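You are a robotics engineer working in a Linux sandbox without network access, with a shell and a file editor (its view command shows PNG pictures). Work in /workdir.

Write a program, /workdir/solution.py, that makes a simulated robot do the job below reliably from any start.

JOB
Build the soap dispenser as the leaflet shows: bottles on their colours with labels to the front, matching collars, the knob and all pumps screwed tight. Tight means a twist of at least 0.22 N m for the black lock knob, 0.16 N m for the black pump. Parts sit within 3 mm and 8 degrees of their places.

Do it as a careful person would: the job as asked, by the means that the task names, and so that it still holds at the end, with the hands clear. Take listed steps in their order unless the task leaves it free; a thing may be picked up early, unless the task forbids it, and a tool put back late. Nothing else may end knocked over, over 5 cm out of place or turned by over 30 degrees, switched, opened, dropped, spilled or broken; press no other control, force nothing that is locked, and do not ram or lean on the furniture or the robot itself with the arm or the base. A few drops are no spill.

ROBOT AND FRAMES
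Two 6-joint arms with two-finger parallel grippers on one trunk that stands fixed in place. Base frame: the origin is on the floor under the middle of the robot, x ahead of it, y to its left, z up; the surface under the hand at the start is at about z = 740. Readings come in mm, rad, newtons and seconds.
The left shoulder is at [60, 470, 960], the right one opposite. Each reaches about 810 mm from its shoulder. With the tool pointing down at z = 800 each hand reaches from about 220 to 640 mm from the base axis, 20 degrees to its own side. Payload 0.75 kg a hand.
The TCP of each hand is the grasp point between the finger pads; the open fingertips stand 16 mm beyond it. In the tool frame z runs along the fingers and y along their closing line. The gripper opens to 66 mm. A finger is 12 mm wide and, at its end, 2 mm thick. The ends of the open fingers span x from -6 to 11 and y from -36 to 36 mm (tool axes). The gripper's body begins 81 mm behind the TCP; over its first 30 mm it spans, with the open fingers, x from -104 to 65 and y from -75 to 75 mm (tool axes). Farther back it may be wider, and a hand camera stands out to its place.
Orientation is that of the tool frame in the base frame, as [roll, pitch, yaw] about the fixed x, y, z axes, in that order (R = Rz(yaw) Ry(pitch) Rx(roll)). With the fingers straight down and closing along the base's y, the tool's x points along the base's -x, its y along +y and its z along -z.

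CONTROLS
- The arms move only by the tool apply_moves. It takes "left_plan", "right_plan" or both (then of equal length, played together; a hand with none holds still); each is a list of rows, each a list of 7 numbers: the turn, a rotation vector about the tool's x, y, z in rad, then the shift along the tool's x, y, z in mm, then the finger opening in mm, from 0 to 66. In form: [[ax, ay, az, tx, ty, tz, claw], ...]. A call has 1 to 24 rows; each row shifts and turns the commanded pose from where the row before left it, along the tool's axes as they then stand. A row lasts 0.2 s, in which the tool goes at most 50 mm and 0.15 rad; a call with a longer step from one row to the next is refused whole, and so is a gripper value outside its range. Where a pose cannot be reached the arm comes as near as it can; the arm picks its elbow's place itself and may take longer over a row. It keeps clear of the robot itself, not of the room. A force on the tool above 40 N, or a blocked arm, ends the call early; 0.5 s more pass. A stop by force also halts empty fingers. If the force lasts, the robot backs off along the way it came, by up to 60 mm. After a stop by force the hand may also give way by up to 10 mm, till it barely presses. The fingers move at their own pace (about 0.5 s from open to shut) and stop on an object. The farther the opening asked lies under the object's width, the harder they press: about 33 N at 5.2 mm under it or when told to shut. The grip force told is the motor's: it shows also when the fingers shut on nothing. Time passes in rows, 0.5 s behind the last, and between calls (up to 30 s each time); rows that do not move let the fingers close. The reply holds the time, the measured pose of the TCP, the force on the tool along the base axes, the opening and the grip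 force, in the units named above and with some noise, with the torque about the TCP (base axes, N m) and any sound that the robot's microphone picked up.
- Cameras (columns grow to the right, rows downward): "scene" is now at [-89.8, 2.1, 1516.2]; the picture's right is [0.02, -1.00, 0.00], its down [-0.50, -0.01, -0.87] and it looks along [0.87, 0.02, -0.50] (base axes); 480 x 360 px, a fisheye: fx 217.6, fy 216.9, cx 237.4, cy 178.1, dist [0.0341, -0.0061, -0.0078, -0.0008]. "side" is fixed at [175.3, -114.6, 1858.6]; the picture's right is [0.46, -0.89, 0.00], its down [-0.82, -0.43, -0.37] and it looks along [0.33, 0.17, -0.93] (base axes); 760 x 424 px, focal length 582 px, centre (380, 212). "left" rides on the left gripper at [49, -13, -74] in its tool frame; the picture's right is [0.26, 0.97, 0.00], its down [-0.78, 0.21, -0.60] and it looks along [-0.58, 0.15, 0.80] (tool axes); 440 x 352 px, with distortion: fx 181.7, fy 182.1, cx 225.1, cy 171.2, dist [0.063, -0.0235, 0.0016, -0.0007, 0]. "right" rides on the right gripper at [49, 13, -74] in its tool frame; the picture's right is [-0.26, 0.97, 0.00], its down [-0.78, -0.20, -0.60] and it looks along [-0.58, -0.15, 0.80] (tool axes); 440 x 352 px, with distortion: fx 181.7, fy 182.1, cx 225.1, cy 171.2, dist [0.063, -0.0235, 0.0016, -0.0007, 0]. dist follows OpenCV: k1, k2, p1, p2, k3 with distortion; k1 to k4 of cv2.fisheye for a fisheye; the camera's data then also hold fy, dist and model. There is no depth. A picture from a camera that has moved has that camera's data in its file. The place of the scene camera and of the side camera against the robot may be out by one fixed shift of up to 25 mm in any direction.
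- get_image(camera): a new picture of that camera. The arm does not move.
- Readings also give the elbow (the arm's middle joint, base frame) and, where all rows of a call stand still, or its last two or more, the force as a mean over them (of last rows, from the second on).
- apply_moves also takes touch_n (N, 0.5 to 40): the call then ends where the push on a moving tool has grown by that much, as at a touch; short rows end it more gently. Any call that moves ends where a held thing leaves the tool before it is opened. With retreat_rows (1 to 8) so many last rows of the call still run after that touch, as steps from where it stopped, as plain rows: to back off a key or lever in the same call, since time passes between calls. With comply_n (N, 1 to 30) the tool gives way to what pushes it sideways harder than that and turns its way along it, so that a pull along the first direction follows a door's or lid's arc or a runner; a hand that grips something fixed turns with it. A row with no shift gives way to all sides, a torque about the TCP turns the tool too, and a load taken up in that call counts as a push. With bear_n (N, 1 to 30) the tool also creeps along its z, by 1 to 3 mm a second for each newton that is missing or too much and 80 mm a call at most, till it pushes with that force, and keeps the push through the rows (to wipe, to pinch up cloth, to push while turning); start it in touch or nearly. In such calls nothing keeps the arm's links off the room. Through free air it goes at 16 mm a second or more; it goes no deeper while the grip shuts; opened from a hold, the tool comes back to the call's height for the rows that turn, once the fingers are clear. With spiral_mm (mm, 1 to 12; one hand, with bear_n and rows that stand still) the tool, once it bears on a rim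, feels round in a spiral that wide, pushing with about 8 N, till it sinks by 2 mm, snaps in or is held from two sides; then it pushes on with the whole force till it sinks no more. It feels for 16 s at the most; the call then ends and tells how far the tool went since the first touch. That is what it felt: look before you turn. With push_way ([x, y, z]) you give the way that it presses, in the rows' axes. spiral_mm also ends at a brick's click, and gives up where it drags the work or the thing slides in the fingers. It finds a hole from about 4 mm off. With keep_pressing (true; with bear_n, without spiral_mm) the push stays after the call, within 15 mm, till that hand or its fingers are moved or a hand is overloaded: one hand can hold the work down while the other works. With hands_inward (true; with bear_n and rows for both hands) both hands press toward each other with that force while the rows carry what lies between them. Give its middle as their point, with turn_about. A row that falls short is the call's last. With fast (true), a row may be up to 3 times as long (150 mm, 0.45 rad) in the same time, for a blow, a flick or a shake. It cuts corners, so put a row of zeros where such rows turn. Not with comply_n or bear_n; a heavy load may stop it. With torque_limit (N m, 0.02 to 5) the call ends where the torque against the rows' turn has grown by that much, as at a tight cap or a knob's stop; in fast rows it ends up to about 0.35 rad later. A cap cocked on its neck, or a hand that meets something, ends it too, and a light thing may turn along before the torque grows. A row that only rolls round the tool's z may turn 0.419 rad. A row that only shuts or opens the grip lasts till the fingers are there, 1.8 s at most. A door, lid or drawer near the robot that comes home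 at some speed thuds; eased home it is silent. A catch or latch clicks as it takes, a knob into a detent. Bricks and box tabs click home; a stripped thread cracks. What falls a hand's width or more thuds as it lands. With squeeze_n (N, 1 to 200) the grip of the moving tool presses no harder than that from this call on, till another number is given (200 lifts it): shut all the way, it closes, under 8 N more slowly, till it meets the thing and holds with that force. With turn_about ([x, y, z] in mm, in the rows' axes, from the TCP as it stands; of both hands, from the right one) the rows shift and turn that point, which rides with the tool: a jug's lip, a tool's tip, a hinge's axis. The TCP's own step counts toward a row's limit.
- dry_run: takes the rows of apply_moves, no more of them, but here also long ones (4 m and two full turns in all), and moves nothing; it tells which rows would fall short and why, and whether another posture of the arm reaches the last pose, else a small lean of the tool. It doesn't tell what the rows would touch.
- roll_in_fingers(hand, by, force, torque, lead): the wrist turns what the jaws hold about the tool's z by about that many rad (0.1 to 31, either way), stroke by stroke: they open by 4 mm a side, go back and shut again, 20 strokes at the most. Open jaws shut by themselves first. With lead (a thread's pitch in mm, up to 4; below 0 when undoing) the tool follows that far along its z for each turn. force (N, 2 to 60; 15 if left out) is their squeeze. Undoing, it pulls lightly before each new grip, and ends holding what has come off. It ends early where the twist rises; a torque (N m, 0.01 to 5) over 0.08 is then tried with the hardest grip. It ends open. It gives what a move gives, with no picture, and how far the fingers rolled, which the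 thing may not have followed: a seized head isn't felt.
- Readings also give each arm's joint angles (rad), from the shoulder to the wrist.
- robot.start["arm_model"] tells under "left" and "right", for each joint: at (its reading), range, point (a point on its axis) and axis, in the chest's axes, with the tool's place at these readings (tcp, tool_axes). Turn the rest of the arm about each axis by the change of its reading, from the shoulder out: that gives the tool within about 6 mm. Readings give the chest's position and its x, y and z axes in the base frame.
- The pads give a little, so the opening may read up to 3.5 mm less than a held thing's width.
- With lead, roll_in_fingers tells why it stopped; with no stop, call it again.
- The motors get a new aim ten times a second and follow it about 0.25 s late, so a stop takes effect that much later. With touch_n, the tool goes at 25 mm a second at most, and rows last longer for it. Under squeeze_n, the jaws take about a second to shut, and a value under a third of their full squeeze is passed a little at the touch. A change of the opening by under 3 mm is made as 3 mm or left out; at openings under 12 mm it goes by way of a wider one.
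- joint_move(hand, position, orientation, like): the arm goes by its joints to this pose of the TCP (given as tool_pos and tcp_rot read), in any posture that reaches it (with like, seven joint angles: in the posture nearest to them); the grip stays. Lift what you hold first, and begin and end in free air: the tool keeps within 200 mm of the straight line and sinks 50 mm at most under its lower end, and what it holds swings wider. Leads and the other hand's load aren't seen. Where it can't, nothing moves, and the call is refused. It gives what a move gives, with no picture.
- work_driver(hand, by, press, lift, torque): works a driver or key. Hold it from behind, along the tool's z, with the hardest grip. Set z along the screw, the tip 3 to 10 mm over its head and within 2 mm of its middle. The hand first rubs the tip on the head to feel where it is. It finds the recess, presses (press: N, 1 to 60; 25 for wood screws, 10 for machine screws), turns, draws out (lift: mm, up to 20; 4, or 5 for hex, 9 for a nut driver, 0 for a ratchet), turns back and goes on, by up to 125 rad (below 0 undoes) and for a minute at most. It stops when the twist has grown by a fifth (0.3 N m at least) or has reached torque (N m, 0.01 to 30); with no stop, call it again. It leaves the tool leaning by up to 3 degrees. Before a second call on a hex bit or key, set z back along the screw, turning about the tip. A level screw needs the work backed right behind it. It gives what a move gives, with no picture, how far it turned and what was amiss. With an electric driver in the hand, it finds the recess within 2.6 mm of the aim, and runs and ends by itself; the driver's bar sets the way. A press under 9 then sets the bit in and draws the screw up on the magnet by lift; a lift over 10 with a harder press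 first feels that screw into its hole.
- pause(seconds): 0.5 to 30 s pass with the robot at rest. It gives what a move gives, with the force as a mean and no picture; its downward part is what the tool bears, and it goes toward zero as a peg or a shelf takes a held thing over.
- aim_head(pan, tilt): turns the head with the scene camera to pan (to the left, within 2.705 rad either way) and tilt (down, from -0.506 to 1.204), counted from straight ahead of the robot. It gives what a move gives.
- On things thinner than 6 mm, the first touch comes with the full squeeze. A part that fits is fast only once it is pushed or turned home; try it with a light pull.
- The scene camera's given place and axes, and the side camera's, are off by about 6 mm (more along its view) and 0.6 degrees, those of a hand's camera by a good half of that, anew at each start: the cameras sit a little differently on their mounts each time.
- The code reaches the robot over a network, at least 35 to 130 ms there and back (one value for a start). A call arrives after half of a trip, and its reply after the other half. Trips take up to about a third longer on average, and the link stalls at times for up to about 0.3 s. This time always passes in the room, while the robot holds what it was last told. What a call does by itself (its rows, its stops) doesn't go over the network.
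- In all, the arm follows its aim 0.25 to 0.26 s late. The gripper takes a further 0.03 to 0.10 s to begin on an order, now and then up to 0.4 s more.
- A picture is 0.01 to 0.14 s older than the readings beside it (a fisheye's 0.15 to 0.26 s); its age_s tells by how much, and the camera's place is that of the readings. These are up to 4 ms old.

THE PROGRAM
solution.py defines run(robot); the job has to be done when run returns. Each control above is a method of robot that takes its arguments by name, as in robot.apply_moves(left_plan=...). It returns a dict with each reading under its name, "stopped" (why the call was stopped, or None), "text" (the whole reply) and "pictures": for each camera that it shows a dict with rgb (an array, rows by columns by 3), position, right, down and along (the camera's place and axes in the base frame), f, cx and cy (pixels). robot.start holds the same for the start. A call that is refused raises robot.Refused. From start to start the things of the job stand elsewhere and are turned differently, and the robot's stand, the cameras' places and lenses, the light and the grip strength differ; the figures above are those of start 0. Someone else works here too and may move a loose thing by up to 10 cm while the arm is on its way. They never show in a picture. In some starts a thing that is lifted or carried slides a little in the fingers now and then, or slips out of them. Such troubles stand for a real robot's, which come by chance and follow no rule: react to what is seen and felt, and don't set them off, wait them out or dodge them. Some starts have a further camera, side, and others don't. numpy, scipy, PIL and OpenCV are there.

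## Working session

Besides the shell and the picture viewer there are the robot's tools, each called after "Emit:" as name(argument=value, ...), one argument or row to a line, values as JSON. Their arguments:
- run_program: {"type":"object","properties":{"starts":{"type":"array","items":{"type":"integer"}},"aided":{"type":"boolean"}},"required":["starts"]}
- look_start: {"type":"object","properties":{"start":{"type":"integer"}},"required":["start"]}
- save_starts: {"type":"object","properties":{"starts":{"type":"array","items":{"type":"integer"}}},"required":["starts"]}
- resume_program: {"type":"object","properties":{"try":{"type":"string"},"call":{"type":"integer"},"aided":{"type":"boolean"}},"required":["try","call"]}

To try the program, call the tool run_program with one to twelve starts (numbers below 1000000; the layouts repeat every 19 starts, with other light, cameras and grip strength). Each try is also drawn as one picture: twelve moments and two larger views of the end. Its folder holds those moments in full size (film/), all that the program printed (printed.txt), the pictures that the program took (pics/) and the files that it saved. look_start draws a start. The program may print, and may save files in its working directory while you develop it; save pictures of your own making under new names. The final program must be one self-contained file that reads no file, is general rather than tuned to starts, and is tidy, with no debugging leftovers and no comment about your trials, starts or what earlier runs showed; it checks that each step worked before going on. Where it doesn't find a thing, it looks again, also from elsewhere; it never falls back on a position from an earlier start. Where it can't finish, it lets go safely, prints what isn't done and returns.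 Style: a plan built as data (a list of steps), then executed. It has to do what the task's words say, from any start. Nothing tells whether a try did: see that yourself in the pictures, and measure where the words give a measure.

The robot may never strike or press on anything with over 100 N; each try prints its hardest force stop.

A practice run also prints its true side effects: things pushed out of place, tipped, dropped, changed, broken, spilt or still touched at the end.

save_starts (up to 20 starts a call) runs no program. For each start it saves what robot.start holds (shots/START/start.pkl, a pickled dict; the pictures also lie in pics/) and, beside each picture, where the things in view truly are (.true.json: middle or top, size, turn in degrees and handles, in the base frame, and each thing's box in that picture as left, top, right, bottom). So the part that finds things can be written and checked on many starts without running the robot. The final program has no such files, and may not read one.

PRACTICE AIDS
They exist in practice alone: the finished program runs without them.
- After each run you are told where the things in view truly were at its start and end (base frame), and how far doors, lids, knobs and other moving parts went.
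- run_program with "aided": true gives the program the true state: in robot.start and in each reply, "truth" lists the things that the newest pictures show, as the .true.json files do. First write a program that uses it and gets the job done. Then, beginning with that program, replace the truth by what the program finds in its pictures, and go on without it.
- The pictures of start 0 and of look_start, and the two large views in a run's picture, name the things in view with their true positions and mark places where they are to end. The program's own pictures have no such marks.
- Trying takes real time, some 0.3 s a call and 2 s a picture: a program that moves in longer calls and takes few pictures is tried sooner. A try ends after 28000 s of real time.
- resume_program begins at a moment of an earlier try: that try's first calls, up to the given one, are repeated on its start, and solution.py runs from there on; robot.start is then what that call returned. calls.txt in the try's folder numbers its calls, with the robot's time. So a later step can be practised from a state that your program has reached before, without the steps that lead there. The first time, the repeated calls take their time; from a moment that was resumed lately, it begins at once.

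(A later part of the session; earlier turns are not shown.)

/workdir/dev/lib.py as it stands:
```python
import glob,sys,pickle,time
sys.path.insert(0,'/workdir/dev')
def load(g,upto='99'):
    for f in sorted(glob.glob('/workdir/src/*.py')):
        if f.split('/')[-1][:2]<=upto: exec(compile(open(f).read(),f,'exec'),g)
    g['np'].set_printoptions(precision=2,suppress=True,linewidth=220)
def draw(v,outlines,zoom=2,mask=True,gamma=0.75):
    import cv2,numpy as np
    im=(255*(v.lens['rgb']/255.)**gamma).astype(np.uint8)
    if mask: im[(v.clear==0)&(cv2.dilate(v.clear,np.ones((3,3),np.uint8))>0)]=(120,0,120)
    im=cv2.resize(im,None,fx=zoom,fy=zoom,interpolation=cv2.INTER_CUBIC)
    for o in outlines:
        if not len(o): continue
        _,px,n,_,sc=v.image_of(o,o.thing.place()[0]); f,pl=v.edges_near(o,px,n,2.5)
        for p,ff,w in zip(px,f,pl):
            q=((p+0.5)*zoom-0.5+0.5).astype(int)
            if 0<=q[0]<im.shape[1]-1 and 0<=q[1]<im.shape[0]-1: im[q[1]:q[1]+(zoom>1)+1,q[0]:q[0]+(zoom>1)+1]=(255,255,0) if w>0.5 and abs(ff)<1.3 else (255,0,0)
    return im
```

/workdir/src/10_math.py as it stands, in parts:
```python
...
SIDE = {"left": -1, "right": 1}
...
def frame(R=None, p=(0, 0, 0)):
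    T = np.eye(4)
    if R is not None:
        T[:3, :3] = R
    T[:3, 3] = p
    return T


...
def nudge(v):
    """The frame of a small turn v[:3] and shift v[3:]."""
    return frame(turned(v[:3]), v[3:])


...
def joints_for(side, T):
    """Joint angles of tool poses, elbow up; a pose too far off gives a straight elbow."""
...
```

```bash
cd /workdir/dev && cat > joints.py <<'E'
from lib import *; load(globals(),'10')
run=sys.argv[1]; lo,hi=int(sys.argv[2]),int(sys.argv[3])
L=pickle.load(open(f'/workdir/runs/{run}/calls.pk','rb'))
def rp(r,s): return frame(Rotation.from_euler('xyz',r[s+'_tcp_rot']).as_matrix(),r[s+'_tool_pos'])
st=pickle.load(open(f'/workdir/shots/{int(run.split("start")[1])%19}/start.pkl','rb'))
last=st; cmd={s:rp(st,s) for s in SIDE}
np.set_printoptions(precision=0,suppress=True,linewidth=250,formatter={'float':lambda x:f'{x:5.0f}'})
for n,c,w,a,r in L:
    if c=='apply_moves':
        s='left' if 'left_plan' in a else 'right'; c0=joints_for(s,cmd[s])
        for row in a[s+'_plan']: cmd[s]=cmd[s]@nudge(np.array(row[:6]))
        if r['stopped'] or 'out of reach' in r['text']: cmd[s]=rp(r,s)
        q0,q1,c1=joints_for(s,rp(last,s)),joints_for(s,rp(r,s)),joints_for(s,cmd[s])
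        if lo<=n<=hi: print(n,s[0],f"{w.split('>')[-1]:7}{len(a[s+'_plan']):3}",'dcmd',1e3*(c1-c0),'dq',1e3*(q1-q0),'lead',1e3*(c1-q1),'F',np.array(r[s+'_wrist_force']),f"dt {r['t']-last['t']:.1f}")
    if 'left_tool_pos' in r: last=r
E
python3 joints.py 025_start0 20 150
```

```text
20 l travel  12 dcmd [  177   126   -85    -0  -256  1431] dq [  182   112   -88    -6  -245  1430] lead [    1    -3     8     3   -11    -1] F [   -5     6    -4] dt 3.5
22 l travel  11 dcmd [ -637   156   115     9   -24 -1350] dq [ -633   151   117    20   -34 -1344] lead [   -3     2     6    -7    -2    -6] F [    1    -0     2] dt 5.0
24 l take     6 dcmd [   12    70   109   -12  -172    11] dq [    8    68   107    -7  -171     1] lead [    1     4     8   -12    -2     3] F [    1    -1     2] dt 2.4
26 l settle   2 dcmd [   -8    13     8    -7   -19     4] dq [   -1    10     9    -9   -18     6] lead [   -5     7     7   -10    -4     1] F [    2    -1     3] dt 1.4
27 l grip     1 dcmd [    0     0     0     0     0     0] dq [    0     1     2     0    -3    -1] lead [   -5     6     5   -10    -1     2] F [   -1    -1     5] dt 1.0
28 l take     5 dcmd [    0   -78   -71     0   121    -1] dq [   -5   -42   -67     1   123    -5] lead [    0   -30     0   -10    -3     5] F [    1     0    -5] dt 1.7
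30 l travel  24 dcmd [ 1082   157  -164     6    36  -593] dq [ 1088   124  -176   -16    43  -580] lead [   -6     3    12    12   -10    -8] F [    1    -1     1] dt 7.4
31 l travel   1 dcmd [    0    -0    42    -0   -43     0] dq [    0     5    34     0   -38    -1] lead [   -6    -2    21    12   -14    -7] F [    0    -2     2] dt 0.8
33 l settle   2 dcmd [  -12   -27    35    21   -40   -48] dq [  -14    -1    47    17   -48   -44] lead [   -4   -27     9    15    -6   -12] F [    4   -12    -3] dt 1.3
34 l settle   2 dcmd [    9    -1   -17    -0    10    -5] dq [    3    -1    -4     3     7    -9] lead [    2   -28    -4    12    -2    -7] F [    0     1    -5] dt 1.0
35 l settle   2 dcmd [    3    -0    -8    -0     2    12] dq [    3    -1    -5    -1     2     4] lead [    2   -27    -6    13    -2     1] F [    1     0    -4] dt 1.0
36 l settle   1 dcmd [    0    -0    -3    -0    -0     0] dq [    0    -1   -10     1     6     1] lead [    1   -27     1    13    -8     0] F [   -0     1    -4] dt 0.8
38 l settle   1 dcmd [    0    30    12    -0    -3   -20] dq [    1     2     1     1    -5   -14] lead [    1     1    12    11    -6    -6] F [   -1     2     2] dt 1.0
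39 l settle   1 dcmd [   -5    -0     4    -2     4     0] dq [   -1     1     5     0     1    -4] lead [   -3    -0    11     9    -3    -3] F [    0    -1     1] dt 0.8
40 l settle   1 dcmd [    0   -29    -0    -3     0     9] dq [   -1    -1     3    -3     0     4] lead [   -2   -28     8     9    -3     2] F [    5   -12    -1] dt 0.8
41 l settle   1 dcmd [    5    -0   -13    -0     0     0] dq [    0    -0    -1    -1     1     4] lead [    2   -28    -4    10    -4    -2] F [    2    -3    -3] dt 0.8
43 l settle   1 dcmd [    0    -0    -4    -0     0   -13] dq [   -0    -0    -1    -0     1    -7] lead [    2   -27    -6    11    -5    -7] F [    2    -3    -5] dt 1.0
44 l settle   1 dcmd [    0    -0    -2     7     0     0] dq [    1    -0   -10     2     3    -0] lead [    1   -27     1    16    -8    -7] F [   -0     0    -3] dt 0.8
45 l settle   2 dcmd [    0    29    17    -0    -4     0] dq [    2     0     9     2    -5     1] lead [   -0     2    10    14    -7    -8] F [    1    -1     3] dt 1.0
46 l settle   1 dcmd [   -6     0   -10    -0    -0     0] dq [   -5     1     1     4    -0    -7] lead [   -1     1    -1    10    -7    -0] F [   -2     4     1] dt 0.9
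47 l lower    4 dcmd [    4     9    19    -9   -17    10] dq [   -1     8     5    -4   -17    11] lead [    5     2    12     5    -7    -1] F [    1    -2     4] dt 1.4
48 l let_go   1 dcmd [   -3     0    -3     1     0     0] dq [    0     0     0     0    -0    -0] lead [    1     2     9     6    -7    -0] F [   -2     3     4] dt 0.8
49 l grip     1 dcmd [    0     0     0     0     0     0] dq [    1     1    -0    -5    -0     0] lead [    0     0    10    11    -6    -1] F [   -1     2     2] dt 1.0
50 l let_go   5 dcmd [    0   -76   -97    -0   134     0] dq [    1   -53   -67    -1   115     5] lead [   -1   -23   -20    13    13    -6] F [    1    -1    -4] dt 1.6
52 l park    24 dcmd [-1969 -1025   869     0   183   584] dq [-1992 -1036   859    31   182   551] lead [   22   -12   -10   -18    14    27] F [    4     3     3] dt 5.9
53 l park     1 dcmd [  -36   -14    10    -0     4    11] dq [  -32   -17    14     2     2    14] lead [   18   -10   -14   -20    16    23] F [    4     2     3] dt 0.8
54 r travel  21 dcmd [ 1782   721  -332   400  -532    97] dq [ 1794   701  -326   389  -530   110] lead [    7    11   -13    -6    -4     6] F [   -4    -5     1] dt 4.8
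56 r take     6 dcmd [   54   126    41    50  -152   -46] dq [   58   126    28    38  -156   -38] lead [    3    12     0     5    -0    -1] F [   -0    -2     2] dt 2.1
58 r settle   2 dcmd [   -5    17   -20    17   -15    -0] dq [   -2    18   -11    23   -10    -7] lead [   -0    10    -9    -1    -5     6] F [   -4    -5     2] dt 1.3
59 r settle   1 dcmd [    0   -31    17   -14    -3    12] dq [    0    -5     8   -10    -8     8] lead [   -0   -16     1    -6    -0    10] F [    4     7    -3] dt 0.8
60 r grip     1 dcmd [    0     0     0     0     0     0] dq [   -0    -0    -1    -7     2     5] lead [   -0   -16     1     1    -2     4] F [    3     6     0] dt 1.5
61 r take     5 dcmd [   -0   -70   -67   -45   124    70] dq [   -0   -65   -62   -42   124    69] lead [    0   -20    -4    -2    -2     5] F [    1     2    -4] dt 1.7
63 r travel  22 dcmd [ -263   409  -629  -579    48  1694] dq [ -261   387  -644  -571    56  1693] lead [   -1     2    10   -11   -10     6] F [    1     2     2] dt 5.6
65 r settle   2 dcmd [   -5   -30    43    -8   -40    21] dq [   -6    -2    53   -10   -51    18] lead [   -1   -26     0    -8     1     9] F [   10    10    -2] dt 1.3
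66 r settle   2 dcmd [    0    -4   -17     9    13    -0] dq [   -0    -1    -7     5     9     3] lead [   -1   -29   -10    -4     5     6] F [    2     2    -4] dt 1.1
67 r settle   2 dcmd [   -0    -3    -6    -8     2    -0] dq [   -1     1   -15     0     9     0] lead [    1   -33    -1   -12    -2     5] F [    3     3    -4] dt 1.1
68 r settle   1 dcmd [    4    -4    15    -3    -7    -0] dq [   -0    -5     4    -3    -5    -0] lead [    5   -32    10   -12    -4     5] F [   10    10    -1] dt 0.9
70 r settle   2 dcmd [    0    38     6    11    -4   -14] dq [    0     2    11     6    -7    -6] lead [    4     4     6    -7    -2    -3] F [   -0    -1     2] dt 1.3
71 r settle   1 dcmd [    0     0   -10   -10     5    -6] dq [    1     7   -12    -6    14    -5] lead [    4    -3     8   -11   -11    -4] F [   -7    -7    -1] dt 0.7
72 r settle   1 dcmd [    0   -40    13     7   -11    -0] dq [   -0   -10    13     1   -16    -1] lead [    4   -32     7    -5    -6    -3] F [    9     9    -1] dt 0.8
74 r lower    6 dcmd [   -4    44    20     0   -31    11] dq [   -4     6    25     4   -35    -3] lead [    4     6     2   -10    -3    11] F [   -0    -0     3] dt 2.2
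75 r lower   17 dcmd [    4   -30     0    -2    -0    -9] dq [    5     2    -2   -10     5     6] lead [    3   -26     4    -2    -8    -4] F [    4     2    -3] dt 4.0
76 r lower    5 dcmd [   -4    40    13    -4   -22    13] dq [   -2     5    15     2   -27     2] lead [    1     8     2    -8    -4     7] F [    0    -1     3] dt 1.6
77 r lower   17 dcmd [    4   -30    -0     1     0    -8] dq [    1     2    -2    -2     2    -3] lead [    4   -25     4    -5    -6     1] F [    6     6    -1] dt 4.1
78 r recover 14 dcmd [    0   -17  -332    26   367   -71] dq [   -0   -37  -337    26   369   -69] lead [    4    -5     9    -5    -8    -1] F [   -9    -9    -4] dt 3.4
79 r travel   6 dcmd [   -0    18   280   -22  -287    64] dq [    1    11   278   -19  -284    54] lead [    3     3    11    -9   -11     9] F [    1     1     3] dt 1.9
81 r settle   3 dcmd [   -6     6    34     7   -42     5] dq [   -1    11    24     2   -36    10] lead [   -2    -3    21    -4   -17     4] F [    0     1     3] dt 1.5
82 r settle   1 dcmd [   -2   -35    10    -0    -6   -10] dq [   -2   -10    29     3   -20    -7] lead [   -2   -28     3    -8    -3     1] F [    9    10    -2] dt 0.8
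83 r settle   2 dcmd [    0    32   -23    -4    16     8] dq [   -2    -0   -12     1    12    -3] lead [   -0     4    -9   -13     2    12] F [   -7    -7    -1] dt 1.0
84 r settle   1 dcmd [    7     5    -7    -3     3     7] dq [    2     1    -7    -1     4    10] lead [    5     8   -10   -15     1     9] F [   -7    -7    -0] dt 0.8
86 r settle   1 dcmd [    0     3    11    -0    -7   -12] dq [    4     5    -4    -7    -1     4] lead [    2     5     5    -8    -6    -8] F [    1    -0     2] dt 1.1
87 r settle   1 dcmd [   -7   -37    10    11    -4    -8] dq [   -1    -2     9     6    -4   -12] lead [   -4   -30     7    -2    -6    -4] F [   10    10    -1] dt 1.0
88 r settle   1 dcmd [   -2    -0    -8    -0     0     5] dq [   -3    -2    -6     2     7    -0] lead [   -4   -27     5    -4   -12     1] F [   -0     1    -4] dt 0.8
89 r settle   1 dcmd [    5    35     7    -7    -7     4] dq [    1     2     3    -4    -9     5] lead [    1     6     9    -7   -10    -0] F [    0     0     3] dt 0.8
90 r lower    6 dcmd [   -0    12    21    -4   -31     5] dq [    1    10    30    -6   -41     6] lead [    0     8     0    -5     0    -1] F [    0     0     2] dt 1.8
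91 r lower    4 dcmd [    0    10    13    -0   -22     5] dq [    0     9     4    -4   -14     6] lead [    0     9     9    -1    -8    -2] F [    1    -1     5] dt 1.4
92 r let_go   1 dcmd [   -0    -3    -0    -2     0    -0] dq [   -0     1    -1     0     0    -0] lead [    0     5     9    -2    -8    -1] F [   -4    -6     4] dt 0.8
93 r grip     1 dcmd [    0     0     0     0     0     0] dq [   -0    -0     0     0     4    -1] lead [    0     6     9    -3   -12    -1] F [   -4    -4    -0] dt 1.8
94 r let_go   5 dcmd [   14  -151    56    -0    66     3] dq [   12  -120    63     2    50    -1] lead [    3   -25     3    -5     4     3] F [    9     9    -2] dt 1.6
96 r park    22 dcmd [-1576 -1033   835   178   579 -1837] dq [-1584 -1044   847   188   580 -1844] lead [   10   -14    -9   -15     4    10] F [    4    -4     1] dt 8.5
97 l travel  17 dcmd [ 1327   963  -791   -30  -159   427] dq [ 1348   951  -793   -46  -153   451] lead [    2    11   -18    -4     9    -0] F [   -7     5    -1] dt 4.1
99 l take     6 dcmd [  -17    63   146    16  -195   -24] dq [   -8    67   121     6  -184   -17] lead [   -7     6     7     6    -3    -7] F [    0    -0     3] dt 2.2
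101 l settle   2 dcmd [   -7     7    20     9   -29    -6] dq [   -9    12    12    14   -22    -8] lead [   -5     2    15     1   -10    -4] F [    2    -1     3] dt 1.5
102 l grip     1 dcmd [    0     0     0     0     0     0] dq [   -0    -2     5     0    -8     1] lead [   -5     4    10     1    -2    -5] F [    4    -3     9] dt 1.2
103 l take     5 dcmd [    0   -75   -91    -0   123     1] dq [   -1   -48   -71     1   116    -2] lead [   -4   -24   -10    -0     5    -3] F [   -0     0    -5] dt 1.6
105 l travel  15 dcmd [ -111    91     9   -12   -70  1409] dq [ -115    60    -8    -4   -55  1401] lead [    1     8     7    -8   -10     5] F [    1    -1     2] dt 5.5
107 l settle   3 dcmd [   13    17    22    -2   -26    -0] dq [   10    18    25    -1   -31     3] lead [    4     7     4    -9    -5     2] F [   -0    -0     3] dt 1.5
108 l settle   2 dcmd [  -13    -0   -24    -0    14    -9] dq [   -6     2   -10    -1     9    -6] lead [   -3     5   -10    -9    -1    -1] F [   -5     2    -1] dt 1.0
109 l settle   2 dcmd [    8   -28    -9    -0   -11    10] dq [    2     0   -19    -2    -3     2] lead [    4   -23     0    -7    -9     7] F [   -2     1    -4] dt 1.0
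110 l settle   1 dcmd [    0    -3    15    -0     0    -0] dq [    2    -1     8    -2    -5     4] lead [    2   -25     7    -5    -3     2] F [   12    -5    -2] dt 0.8
112 l settle   1 dcmd [   -8    -2     0     8     9    -8] dq [   -1    -2     3     3     5    -3] lead [   -5   -26     4    -1     0    -3] F [    6    -3    -3] dt 1.1
113 l settle   1 dcmd [   -2    -0    -7    -0     0    -0] dq [   -4    -0    -2     4     0    -1] lead [   -2   -25    -2    -5    -0    -3] F [    8    -3    -2] dt 0.8
114 l settle   1 dcmd [    8    -0     0    -8    -0    -0] dq [    5    -1     0    -6    -0    -2] lead [    2   -24    -2    -6    -0    -0] F [    6    -3    -3] dt 0.8
115 l lower    4 dcmd [   -6    39    14     9   -23     5] dq [   -0     9     6     3   -14     3] lead [   -4     5     6    -1    -9     1] F [   -3     1     4] dt 1.4
116 l let_go   1 dcmd [    2    -0    -3    -0     5    -0] dq [    0     0    -1    -0     0     0] lead [   -3     4     4    -1    -4     1] F [   -2     0     4] dt 0.8
117 l grip     1 dcmd [    0     0     0     0     0     0] dq [    0     4     1    -1     0     4] lead [   -3    -0     4     0    -5    -3] F [   -9     3    -0] dt 1.0
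118 l let_go   5 dcmd [    0   -78   -86    -0   138    -0] dq [   -2   -52   -80     6   134    -4] lead [   -1   -26    -3    -6    -1     1] F [    0    -2    -5] dt 1.6
120 l travel  18 dcmd [ -309    46    40   595    78 -2262] dq [ -308    16    36   593    75 -2259] lead [   -3     4     1    -5     1    -2] F [   -4    -0     1] dt 4.5
122 l take     6 dcmd [   78    50   101    31  -166   -31] dq [   73    48    92    29  -157   -29] lead [    2     5    10    -3    -7    -3] F [    1    -0     3] dt 2.3
124 l settle   3 dcmd [   10     8    19     9   -23    -3] dq [   10    10    17     7   -20    -4] lead [    2     4    12    -1   -11    -2] F [    1     0     3] dt 1.9
125 l grip     1 dcmd [    0     0     0     0     0     0] dq [   -0     1     0     2     0    -0] lead [    2     2    12    -3   -11    -2] F [    0     0     4] dt 1.5
126 l take     5 dcmd [   -0   -90   -60   -22    99    72] dq [    0   -63   -36   -15    84    65] lead [    2   -24   -12    -9     4     5] F [    1    -1    -4] dt 1.6
128 l travel  23 dcmd [  652   132  -209  -973  -549  2453] dq [  655   137  -226  -986  -538  2461] lead [   -1   -29     6     4    -7    -2] F [    7    -7    -3] dt 6.0
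130 l settle   2 dcmd [   -7    24    -0     4   -15     5] dq [   -8    -2     3    10   -14    -2] lead [    0    -4     3    -1    -8     5] F [   -2     2    -1] dt 1.4
131 l settle   2 dcmd [    6    12    -8    -9     0     5] dq [    2     7    -4    -8    -0    10] lead [    4     2    -1    -2    -8    -0] F [   -7     8     0] dt 1.0
132 l settle   2 dcmd [    2     6    -0     0     0   -11] dq [    3     7    -7     3     5   -16] lead [    4     1     6    -5   -12     5] F [   -2     4     2] dt 1.0
133 l settle   1 dcmd [    0   -46    13     0    -6    13] dq [    4   -18    15    -6   -16    20] lead [   -0   -27     4     1    -2    -2] F [    9   -11    -0] dt 0.8
135 l settle   3 dcmd [   -6    52   -11     6    13   -10] dq [   -4    17    -2    10     9   -14] lead [   -2     8    -5    -2     2     2] F [   -6     6     0] dt 1.6
136 l settle   1 dcmd [    0     0    -4    -3     2     5] dq [   -0     5    -7     2    12     1] lead [   -2     2    -2    -7    -8     6] F [   -8    10    -0] dt 0.8
137 l settle   2 dcmd [    0   -37     8    -5   -10     3] dq [   -0    -6     0    -6    -8     3] lead [   -1   -28     7    -6   -10     6] F [    8   -10    -2] dt 1.0
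138 l settle   1 dcmd [    0    32     3     0    -2    -0] dq [    0     1     4    -5    -7     4] lead [   -2     3     6    -0    -5     2] F [   -2     1     2] dt 0.8
140 l settle   1 dcmd [   -0     1   -10     9     9    -6] dq [    0    -0     3     4     1     1] lead [   -2     5    -7     5     4    -5] F [   -5     6    -0] dt 1.1
142 l lower    5 dcmd [    0    16    16   -14   -31    17] dq [   -3    12     3     0   -23     0] lead [    1     9     6    -9    -5    12] F [   -1    -1     6] dt 1.9
143 l lower   17 dcmd [    2   -33    -0    -1     9     2] dq [    3    10   -11   -11    14    12] lead [   -0   -34    17     1   -10     2] F [   11   -12    -3] dt 4.1
144 l lower    5 dcmd [   -0    43    10    -7   -29    10] dq [    0     7    12    -9   -22    13] lead [   -0     2    16     2   -17    -1] F [    2    -1     3] dt 1.6
145 l lower   17 dcmd [    0   -32    -0    -1     9     2] dq [   -2     1     5     0    -1     8] lead [    1   -31    11     1    -8    -7] F [    9    -9    -3] dt 4.0
146 l let_go   1 dcmd [   -1     3   -14     0     3     2] dq [    1    -1   -12     5    13   -10] lead [   -1   -27    10    -4   -18     5] F [   -1     3    -3] dt 0.8
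147 l grip     1 dcmd [    0     0     0     0     0     0] dq [   -0    -1    -2     1    -0    -0] lead [   -0   -26    12    -5   -17     5] F [    4    -5    -1] dt 1.4
148 l let_go   5 dcmd [   25  -147   110    -2    49    17] dq [   24  -141   102   -10    41    23] lead [    0   -32    20     3   -10    -1] F [    8    -9    -1] dt 1.6
150 l travel  11 dcmd [ -505   -57     5    82   290   164] dq [ -506   -68    32    94   276   158] lead [    1   -21    -6    -8     5     5] F [    5    -1    -3] dt 3.2
```

```bash
cd /workdir && for s in 4 8 9; do echo == $s; grep -v "look" runs/025_start$s/trace.txt | cut -c1-120; done
```

```text
== 4
#21 t91 STEP 0 stand the blue bottle on its colour
#21 t91  plan blue bottle left cost 3.1 lean 0.00 via [552. 312.]
#28 t101     settle [3] True (-0.1,-0.6,-1.0) 3mrad q3 1.39
#29 t102     grip [1] 0 -> 22.6 F(2,0,0) grip 23.8
#31 t103  plan blue bottle left cost 3.1 lean 0.01 via [504. 312.]
#37 t113     settle [4] False (0.4,0.4,2.1) 6mrad q3 1.48
#43 t117     settle [5] False (1.3,-0.5,1.4) 12mrad q3 1.48
#44 t118     lower [1] True (-0.1,-0.3,-0.7) F(1,-0,5) w 22.6
#46 t120     grip [1] 50 -> 50.3 F(-0,0,2) grip 0.2
#48 t122     put [17] off (0.3,-1.1,-0.3) turn (-0.2,-0.2,0.3)
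#48 t122  plan blue bottle left cost 0.6 lean 0.60 
#57 t135     settle [5] False (0.6,0.0,0.3) 3mrad q3 1.81
#58 t136     grip [1] 0 -> 22.6 F(7,-2,-0) grip 24.2
#60 t138  plan blue bottle left cost 0.0 lean 0.60 
#66 t147     settle [4] False (-0.5,3.5,-3.9) 12mrad q3 0.96
#71 t151     settle [4] False (1.9,0.7,4.1) 7mrad q3 0.98
#75 t154     settle [3] True (0.2,-0.6,0.4) 4mrad q3 0.96
#76 t154     settle [0] True (0.3,-0.5,0.4) 4mrad q3 0.96
#78 t160     lower [2] True (-2.0,1.8,-1.7) F(8,-10,-2) w 22.6
#80 t166     lower [2] True (-2.0,2.4,-2.7) F(9,-12,-2) w 22.6
#82 t168     grip [1] 50 -> 50.3 F(2,-3,-3) grip 0.0
#84 t169     put [24] off (1.2,0.9,1.0) turn (-0.2,-0.5,-0.2)
#84 t169 STEP 1 stand the green bottle on its colour
#84 t169  plan green bottle left cost 0.2 lean 0.20 
#89 t175     settle [1] True (-0.2,-0.5,1.5) 10mrad q3 1.72
#90 t176     grip [1] 0 -> 23.0 F(-3,2,1) grip 23.9
#92 t178  plan green bottle left cost 0.0 lean 0.20 
#98 t186     settle [4] False (-0.6,2.5,-0.4) 11mrad q3 0.94
#103 t189     settle [4] False (0.6,-2.0,1.7) 4mrad q3 0.94
#108 t192     settle [4] False (-1.0,0.6,-1.7) 4mrad q3 0.94
#114 t197     settle [5] False (-0.7,-1.9,4.1) 8mrad q3 0.94
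#115 t198     lower [1] True (-0.2,0.5,0.6) F(1,-1,3) w 23.0
#116 t200     lower [1] True (0.0,0.9,-2.1) F(-4,6,5) w 23.0
#118 t202     grip [1] 50 -> 49.9 F(-0,1,2) grip 0.0
#120 t203     put [28] off (-0.5,-0.3,0.5) turn (-0.9,0.9,0.3)
#120 t203 STEP 2 stand the orange bottle on its colour
#122 t208  plan orange bottle left cost 0.1 lean 0.00 
#128 t217     settle [2] True (-0.8,0.3,0.2) 7mrad q3 2.34
#129 t218     grip [1] 0 -> 23.0 F(-3,1,1) grip 23.8
#131 t219  plan orange bottle left cost 0.0 lean 0.01 
#137 t228     settle [4] False (1.2,0.6,-0.8) 3mrad q3 1.19
#143 t233     settle [5] False (1.3,-1.4,2.6) 7mrad q3 1.19
#144 t234     lower [1] True (-0.4,0.5,-1.0) F(0,-2,2) w 23.0
#145 t236     lower [1] True (-1.3,1.6,-2.1) F(4,-4,11) w 23.0
#147 t238     grip [1] 50 -> 49.9 F(-2,2,0) grip 0.1
#149 t240     put [18] off (-1.1,1.5,0.6) turn (0.2,1.2,0.4)
#149 t240 STEP 3 lay the lock plate over the necks
#149 t240 END
== 8
#21 t98 STEP 0 stand the blue bottle on its colour
#21 t98  plan blue bottle left cost 2.5 lean 0.80 
#29 t109     settle [4] True (0.1,-0.2,-0.6) 5mrad q3 1.94
#30 t110     grip [1] 0 -> 22.8 F(-5,-0,2) grip 33.1
#32 t111  plan blue bottle left cost 1.5 lean 0.82 
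#38 t122     settle [4] False (-0.8,0.1,-1.6) 0mrad q3 0.73
#43 t126     settle [4] False (2.2,-0.6,1.3) 7mrad q3 0.74
#48 t130     settle [4] False (0.9,-0.7,-0.2) 3mrad q3 0.74
#54 t134     settle [5] False (-3.1,0.4,-3.6) 8mrad q3 0.74
#55 t136     lower [1] True (-0.4,0.1,-0.3) F(-2,3,2) w 22.8
#56 t138     lower [1] True (-0.2,-0.2,-1.1) F(1,-1,3) w 22.8
#58 t140     grip [1] 50 -> 49.6 F(-3,7,1) grip 0.0
#60 t141     put [28] off (-0.2,0.7,-0.4) turn (-0.3,0.2,0.5)
#60 t141 STEP 1 stand the green bottle on its colour
#60 t141  plan green bottle left cost 0.6 lean 0.60 
#65 t149     settle [1] True (0.1,-0.3,0.8) 7mrad q3 1.75
#66 t150     grip [1] 0 -> 22.4 F(-4,1,1) grip 33.2
#68 t152  plan green bottle left cost 0.0 lean 0.61 
#72 t160     settle [2] True (-0.0,0.1,0.5) 3mrad q3 1.03
#73 t160     settle [0] True (-0.2,0.5,0.4) 3mrad q3 1.03
#74 t162     lower [1] True (-0.1,0.5,-0.7) F(1,-3,2) w 22.4
#75 t163     lower [1] True (-0.1,0.6,-0.6) F(0,2,4) w 22.4
#77 t165     grip [1] 50 -> 50.3 F(2,-2,0) grip 0.1
#79 t167     put [11] off (2.0,0.4,-0.7) turn (-0.5,0.3,-0.5)
#79 t167 STEP 2 stand the orange bottle on its colour
#79 t167  plan orange bottle left cost 0.2 lean 0.20 
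#85 t178     settle [2] True (0.8,-0.0,1.2) 7mrad q3 1.47
#86 t179     grip [1] 0 -> 22.8 F(-5,2,1) grip 32.9
#88 t180  plan orange bottle left cost 0.0 lean 0.21 
#93 t190     settle [3] True (0.4,-0.1,0.3) 3mrad q3 1.03
#98 t194     settle [4] False (1.4,-0.8,-0.1) 2mrad q3 1.03
#103 t197     settle [4] False (1.8,-0.4,0.3) 6mrad q3 1.02
#109 t202     settle [5] False (-1.0,0.1,-1.1) 3mrad q3 1.02
#110 t203     lower [1] True (0.3,0.8,-0.0) F(0,-1,2) w 22.8
#111 t205     lower [1] True (-0.1,0.8,-0.8) F(0,-1,4) w 22.8
#113 t207     grip [1] 50 -> 49.6 F(4,-6,0) grip 0.1
#115 t208     put [27] off (1.1,-0.1,-0.6) turn (-0.7,1.1,-0.1)
#115 t208 STEP 3 lay the lock plate over the necks
#115 t208 END
== 9
#21 t110 STEP 0 stand the orange bottle on its colour
#21 t110  plan orange bottle left cost 1.8 lean 0.80 
#26 t118     settle [1] True (0.3,0.3,0.4) 3mrad q3 2.02
#27 t119     grip [1] 0 -> 22.7 F(1,-3,4) grip 32.6
#29 t121  plan orange bottle left cost 0.8 lean 0.80 
#36 t133     settle [4] False (1.9,-1.8,4.1) 10mrad q3 0.81
#41 t136     settle [4] False (1.3,-1.1,0.1) 9mrad q3 0.80
#44 t138     settle [2] True (-0.3,-0.1,0.9) 3mrad q3 0.81
#46 t144     lower [2] False (-2.3,-0.8,-11.2) F(8,-9,-1) w 22.7
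#51 t149     settle [4] False (-2.6,-1.9,1.6) 4mrad q3 0.81
#56 t153     settle [4] False (0.0,-1.5,3.8) 7mrad q3 0.81
#58 t154     settle [1] True (0.4,0.1,-0.9) 3mrad q3 0.82
#59 t154     settle [0] True (0.2,0.1,-1.0) 3mrad q3 0.82
#61 t160     lower [2] True (0.9,1.3,-0.3) F(11,-13,-3) w 22.7
#63 t165     lower [2] True (-0.0,0.6,-2.8) F(10,-12,-2) w 22.7
#65 t168     grip [1] 50 -> 49.7 F(3,-4,1) grip 0.0
#67 t170     put [38] off (-0.6,0.1,-0.5) turn (0.3,-0.4,-0.7)
#67 t170 STEP 1 stand the green bottle on its colour
#67 t170  plan green bottle left cost 3.0 lean 0.00 via [480. 192.]
#76 t186     settle [4] True (-0.4,0.1,0.3) 8mrad q3 0.96
#77 t186     grip [1] 0 -> 22.7 F(9,-5,-0) grip 33.0
#79 t188  plan green bottle left cost 2.9 lean 0.01 via [432. 168.]
#86 t202     settle [4] False (0.2,-1.4,0.6) 7mrad q3 1.45
#88 t204     settle [1] True (-0.2,0.3,-0.3) 5mrad q3 1.46
#89 t205     lower [1] True (0.0,0.6,-1.2) F(-2,2,4) w 22.7
#91 t207     grip [1] 50 -> 49.7 F(-0,2,2) grip 0.0
#93 t208     put [14] off (-0.7,-1.4,0.2) turn (-0.2,-0.1,0.2)
#93 t208  plan green bottle left cost 0.4 lean 0.40 
#100 t216     settle [3] True (0.5,-0.1,1.1) 6mrad q3 1.61
#101 t217     grip [1] 0 -> 22.7 F(-2,2,0) grip 32.8
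#103 t218  plan green bottle left cost 0.0 lean 0.41 
#109 t227     settle [4] False (0.3,-0.8,3.3) 9mrad q3 0.95
#115 t232     settle [5] False (1.1,-1.0,0.0) 7mrad q3 0.95
#117 t238     lower [2] True (-0.6,-0.2,2.3) F(8,-11,-2) w 22.7
#119 t243     lower [2] True (-1.1,0.5,-2.1) F(7,-11,-0) w 22.7
#121 t245     grip [1] 50 -> 49.7 F(6,-8,-1) grip 0.0
#123 t246     put [20] off (1.4,0.0,0.2) turn (0.5,-0.6,0.1)
#123 t246 STEP 2 stand the blue bottle on its colour
#123 t246  plan blue bottle left cost 0.2 lean 0.20 
#128 t253     settle [1] True (0.0,-0.5,0.8) 5mrad q3 1.80
#129 t255     grip [1] 0 -> 22.4 F(-3,2,3) grip 33.2
#131 t256  plan blue bottle left cost 0.0 lean 0.21 
#137 t264     settle [4] False (0.0,1.0,-0.8) 8mrad q3 1.12
#143 t269     settle [5] False (0.3,-0.2,1.9) 4mrad q3 1.11
#145 t274     lower [2] True (0.4,0.7,-0.9) F(8,-9,-1) w 22.4
#146 t276     lower [1] True (0.5,0.6,-1.7) F(-4,4,4) w 22.4
#148 t278     grip [1] 50 -> 50.2 F(-3,3,2) grip 0.0
#150 t279     put [19] off (0.0,-0.2,-0.6) turn (-0.5,0.0,-0.2)
#150 t279 STEP 3 lay the lock plate over the necks
#150 t279 END
```

```bash
cd /workdir && wc src/*.py && cat src/10_math.py src/20_motion.py
```

```text
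  165   704  4706 src/10_math.py
  173   833  7365 src/20_motion.py
  184  1349 10639 src/30_shapes.py
  106   482  4608 src/40_belief.py
  295  2145 17212 src/50_vision.py
  148   958  7822 src/55_search.py
  200  1724 12232 src/60_planning.py
  132   758  6706 src/70_cell.py
  259  1434 12066 src/80_steps.py
   80   373  3439 src/90_run.py
 1742 10760 86795 total
import copy
from collections import namedtuple

import cv2
import numpy as np
from scipy.spatial.transform import Rotation

# ---------------------------------------------------------------- geometry

UP = np.array([0.0, 0.0, 1.0])
SIDE = {"left": -1, "right": 1}
UPPER_ARM, FOREARM, HAND = np.array([60.0, 0.0, 300.0]), 300.0, 199.7
JOINT_LOW = np.array([-2.9, -1.7, 0.33, -2.3, 0.22, -2.92])
JOINT_HIGH = np.array([2.9, 1.16, 2.90, 2.3, 2.10, 2.92])


class Trouble(Exception):
    """A step did not come off as planned."""


def rx(a):
    c, s = np.cos(a), np.sin(a)
    return np.array([[1.0, 0, 0], [0, c, -s], [0, s, c]])


def ry(a):
    c, s = np.cos(a), np.sin(a)
    return np.array([[c, 0, s], [0, 1.0, 0], [-s, 0, c]])


def rz(a):
    c, s = np.cos(a), np.sin(a)
    return np.array([[c, -s, 0], [s, c, 0], [0, 0, 1.0]])


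def turned(vector):
    return cv2.Rodrigues(np.asarray(vector, float))[0]


def turn_of(R):
    return Rotation.from_matrix(R).as_rotvec()


def wrap(a):
    return (a + np.pi) % (2 * np.pi) - np.pi


def norm(v):
    return np.linalg.norm(v, axis=-1)


def unit(v):
    v = np.asarray(v, float)
    return v / (norm(v)[..., None] + 1e-12)


def frame(R=None, p=(0, 0, 0)):
    T = np.eye(4)
    if R is not None:
        T[:3, :3] = R
    T[:3, 3] = p
    return T


def inverse(T):
    return frame(T[:3, :3].T, -T[:3, :3].T @ T[:3, 3])


def apply(T, points):
    return np.asarray(points, float) @ T[:3, :3].T + T[:3, 3]


def apply_each(poses, points):
    return points @ np.swapaxes(poses[..., :3, :3], -1, -2) + poses[..., None, :3, 3]


def shifted(T, by):
    T = T.copy()
    T[..., :3, 3] += by
    return T


def lifted(T, by):
    return shifted(T, UP * by)


def backed(T, by):
    """A tool pose drawn back along the fingers."""
    return shifted(T, -by * T[..., :3, 2])


def spun(T, centre, angle):
    """A pose turned about the upright axis through centre."""
    return frame(rz(angle), centre - rz(angle) @ centre) @ T


def apart(A, B):
    """The distance and the angle between two poses."""
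    return norm(A[:3, 3] - B[:3, 3]), norm(turn_of(A[:3, :3].T @ B[:3, :3]))


def nudge(v):
    """The frame of a small turn v[:3] and shift v[3:]."""
    return frame(turned(v[:3]), v[3:])


def between(A, B, share):
    R = A[:3, :3] @ turned(share * turn_of(A[:3, :3].T @ B[:3, :3]))
    return frame(R, A[:3, 3] + share * (B[:3, 3] - A[:3, 3]))


def heading(T):
    return np.arctan2(T[1, 0], T[0, 0])


def pointing(yaw, lean=0.0):
    """Tool axes: the fingers point down, leaning toward the direction yaw, where the camera looks."""
    return rz(yaw) @ ry(np.pi - lean)


def shoulder(side):
    return np.array([60.0, -470.0 * SIDE[side], 960.0])


def arm_frames(side, q):
    """The elbow, the tool's frame, and the axis of each joint with a point on it."""
    s, base = SIDE[side], shoulder(side)
    R1 = rz(s * q[0])
    R2 = R1 @ ry(q[1])
    elbow = base + R2 @ UPPER_ARM
    R3 = R2 @ ry(q[2])
    wrist = elbow + FOREARM * R3[:, 2]
    R4 = R3 @ rz(s * q[3])
    R6 = R4 @ ry(q[4]) @ rz(s * q[5])
    axes = np.array([s * UP, R1[:, 1], R1[:, 1], s * R3[:, 2], R4[:, 1], s * R6[:, 2]])
    return frame(R6, wrist + HAND * R6[:, 2]), axes, np.array([base, base, elbow, wrist, wrist, wrist])


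def forward(side, q):
    return arm_frames(side, q)[0]


def joints_for(side, T):
    """Joint angles of tool poses, elbow up; a pose too far off gives a straight elbow."""
    s = SIDE[side]
    w = T[..., :3, 3] - HAND * T[..., :3, 2] - shoulder(side)
    bearing, radius = np.arctan2(w[..., 1], w[..., 0]), norm(w[..., :2])
    upper, crank = norm(UPPER_ARM), np.arctan2(UPPER_ARM[0], UPPER_ARM[2])
    bend = np.arccos(np.clip((norm(w) ** 2 - upper ** 2 - FOREARM ** 2) / (2 * upper * FOREARM), -1, 1))
    lift = np.arctan2(radius, w[..., 2]) - np.arctan2(FOREARM * np.sin(bend), upper + FOREARM * np.cos(bend))
    out = np.stack([np.cos(bearing), np.sin(bearing), 0 * bearing], -1)
    cos, sin = np.cos(lift + bend)[..., None], np.sin(lift + bend)[..., None]
    M = np.stack([cos * out - sin * UP, out @ rz(-np.pi / 2), sin * out + cos * UP], -2) @ T[..., :3, :3]
    return np.stack([s * bearing, lift - crank, bend + crank, s * np.arctan2(M[..., 1, 2], M[..., 0, 2]),
                     np.arccos(np.clip(M[..., 2, 2], -1, 1)), s * np.arctan2(M[..., 2, 1], -M[..., 2, 0])], -1)


def within_reach(side, T):
    """Tool poses, drawn toward the shoulder as far as is needed to keep the elbow bent."""
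    w = T[..., :3, 3] - HAND * T[..., :3, 2] - shoulder(side)
    return shifted(T, -unit(w) * np.maximum(norm(w) - 598, 0)[..., None])


def within_limits(q):
    return bool(np.all(q > JOINT_LOW) and np.all(q < JOINT_HIGH))
# ---------------------------------------------------------------- motion

FRICTION = np.array([3.0, 12.0, 8.0, 3.0, 3.0, 2.5]) * 1e-3
DEAD_BAND = np.array([0.7, 0.9, 1.1, 2.0, 1.6, 2.0]) * 1e-3
OPEN = 66.0


class Link:
    """The robot's controls, keeping the newest readings."""

    def __init__(self, robot):
        self.robot, self.readings = robot, robot.start

    def call(self, control, **arguments):
        reply = getattr(self.robot, control)(**arguments)
        if "left_tool_pos" in reply:
            self.readings = reply
        return reply


class Arm:
    """One arm. Poses are true ones: the readings, corrected by the joint offsets that the pictures give."""

    def __init__(self, link, side, belief):
        self.link, self.side = link, side
        self.hand, self.camera = Calibration(belief, side, self.read_joints), Camera(belief)
        self.camera.mount(link.readings["pictures"][side], HAND_CAMERA_DOUBT, self.hand)
        self.command, self.claw, self.parked, self.shunned = self.read_pose(), OPEN, False, []
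        self.slide = np.array([-FRICTION, FRICTION])

    def offsets(self):
        return self.hand.offsets()

    def reading(self, name):
        return self.link.readings[f"{self.side}_{name}"]

    def read_pose(self):
        return frame(Rotation.from_euler("xyz", self.reading("tcp_rot")).as_matrix(), self.reading("tool_pos"))

    def read_joints(self):
        return joints_for(self.side, self.read_pose())

    def joints(self):
        return self.read_joints() + self.offsets()

    def pose(self):
        return forward(self.side, self.joints())

    def width(self):
        return self.reading("grip_width")

    def lead(self):
        """How far the command of each joint is ahead of the joint."""
        return joints_for(self.side, self.command) - self.read_joints()

    def commands_for(self, path, pressed=False):
        """Commanded poses that take the joints along path, each led by its friction in the way it goes."""
        anchor, lead, commands = self.joints(), self.lead(), []
        if pressed:
            lead = np.clip(lead, *self.slide)
        for q in path:
            going = np.abs(q - anchor) > DEAD_BAND
            lead = np.where(going, np.where(q > anchor, self.slide[1], self.slide[0]), lead)
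            anchor = np.where(going, q, anchor)
            aim = anchor + lead - self.offsets()
            aim[2] = max(aim[2], 0.27)
            commands.append(forward(self.side, aim))
        return commands

    def rows_for(self, commands):
        rows, last = [], self.command
        for goal in commands:
            step = inverse(last) @ goal
            turn = turn_of(step[:3, :3])
            if norm(step[:3, 3]) < 1e-3 and norm(turn[:2]) < 1e-5:
                count = int(abs(turn[2]) / 0.41) + 1
                rows += [[0.0, 0.0, float(turn[2]) / count, 0.0, 0.0, 0.0, self.claw]] * count
            else:
                count = int(max(norm(step[:3, 3]) / 48, norm(turn) / 0.145)) + 1
                poses = [between(last, goal, k / count) for k in range(count + 1)]
                steps = [inverse(a) @ b for a, b in zip(poses, poses[1:])]
                rows += [[*turn_of(step[:3, :3]).tolist(), *step[:3, 3].tolist(), self.claw] for step in steps]
            last = goal
        return rows

    def account(self, rows, reply):
        """Keeps track of the commanded pose after a call."""
        if reply["stopped"] or "out of reach" in reply["text"]:
            self.command = self.read_pose()
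            return False
        for row in rows:
            self.command = self.command @ nudge(np.array(row[:6]))
        return True

    def send(self, rows, **options):
        """Runs rows; tells whether all of them ran."""
        for k in range(0, len(rows), 24):
            reply = self.link.call("apply_moves", **{f"{self.side}_plan": rows[k:k + 24]}, **options)
            if not self.account(rows[k:k + 24], reply):
                return False
        return True

    def learn_friction(self, before):
        """After a move in free air: notes the lead at which each joint slid, or did not yet."""
        moved, lead = self.read_joints() - before, self.lead()
        for j in range(6):
            low, high = self.slide[:, j]
            if abs(moved[j]) > 0.06:
                change = 0.6 * (lead[j] - (high if moved[j] > 0 else low))
                low, high = low + change, high + change
            elif moved[j] > 2 * DEAD_BAND[j]:
                low, high = low + 0.4 * (lead[j] - high), lead[j]
            elif moved[j] < -2 * DEAD_BAND[j]:
                low, high = lead[j], high + 0.4 * (lead[j] - low)
            low, high = min(low, lead[j]), max(high, lead[j])
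            spare = (high - low) - np.clip(high - low, 0.6 * FRICTION[j], 4 * FRICTION[j])
            if lead[j] > (low + high) / 2:
                low += spare
            else:
                high -= spare
            self.slide[:, j] = low, high

    def follow(self, path, free=True, **options):
        before = self.read_joints()
        done = self.send(self.rows_for(self.commands_for(path, pressed=not free)), **options)
        if done and free:
            self.learn_friction(before)
        return done

    def line(self, goal, speed=30.0, start=None):
        """Joint path of a straight move, eased at both ends; speed in mm a row."""
        start = self.pose() if start is None else start
        step = inverse(start) @ goal
        size = max(norm(step[:3, 3]) / speed, norm(turn_of(step[:3, :3])) / min(0.11, speed / 200))
        count = int(np.ceil(1.3 * size)) + (size > 0.25)
        shares = np.arange(1, max(count, 1) + 1) / max(count, 1)
        shares = 0.4 * shares + 0.3 * (1 - np.cos(np.pi * shares))
        return [joints_for(self.side, between(start, goal, share)) for share in shares]

    def go(self, goal, speed=30.0, free=True, **options):
        return self.follow(self.line(goal, speed), free, **options)

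    def miss(self, goal, point=(0, 0, 0)):
        """Distance of a point of the tool, and angle of the tool, from a goal."""
        pose = self.pose()
        return apply(goal, point) - apply(pose, point), norm(turn_of(pose[:3, :3].T @ goal[:3, :3]))

    def settle(self, goal, within=0.8, angle=0.008, point=(0, 0, 0), tries=8):
        """Small corrections in free air until a point of the tool is at its goal."""
        for _ in range(tries):
            off, turn = self.miss(goal, point)
            if norm(off * [1, 1, 0.5]) < within and turn < angle:
                return True
            if not self.go(goal, 12.0):
                return False
        return False

    def grip(self, opening):
        self.claw = float(opening)
        for _ in range(3):
            if self.send([[0, 0, 0, 0, 0, 0, self.claw]]):
                break
        return self.width()

    def let_go(self, opening, retreat):
        """Takes the pressure off, opens the fingers and draws back along them."""
        self.go(self.pose(), free=False)
        self.grip(opening)
        self.go(within_reach(self.side, backed(self.pose(), retreat)), 20.0)

    def twist_about(self, centre):
        """The torque on the tool about the upright axis through centre."""
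        return self.reading("moment")[2] + np.cross(self.pose()[:3, 3] - centre, self.reading("wrist_force"))[2] / 1000
```

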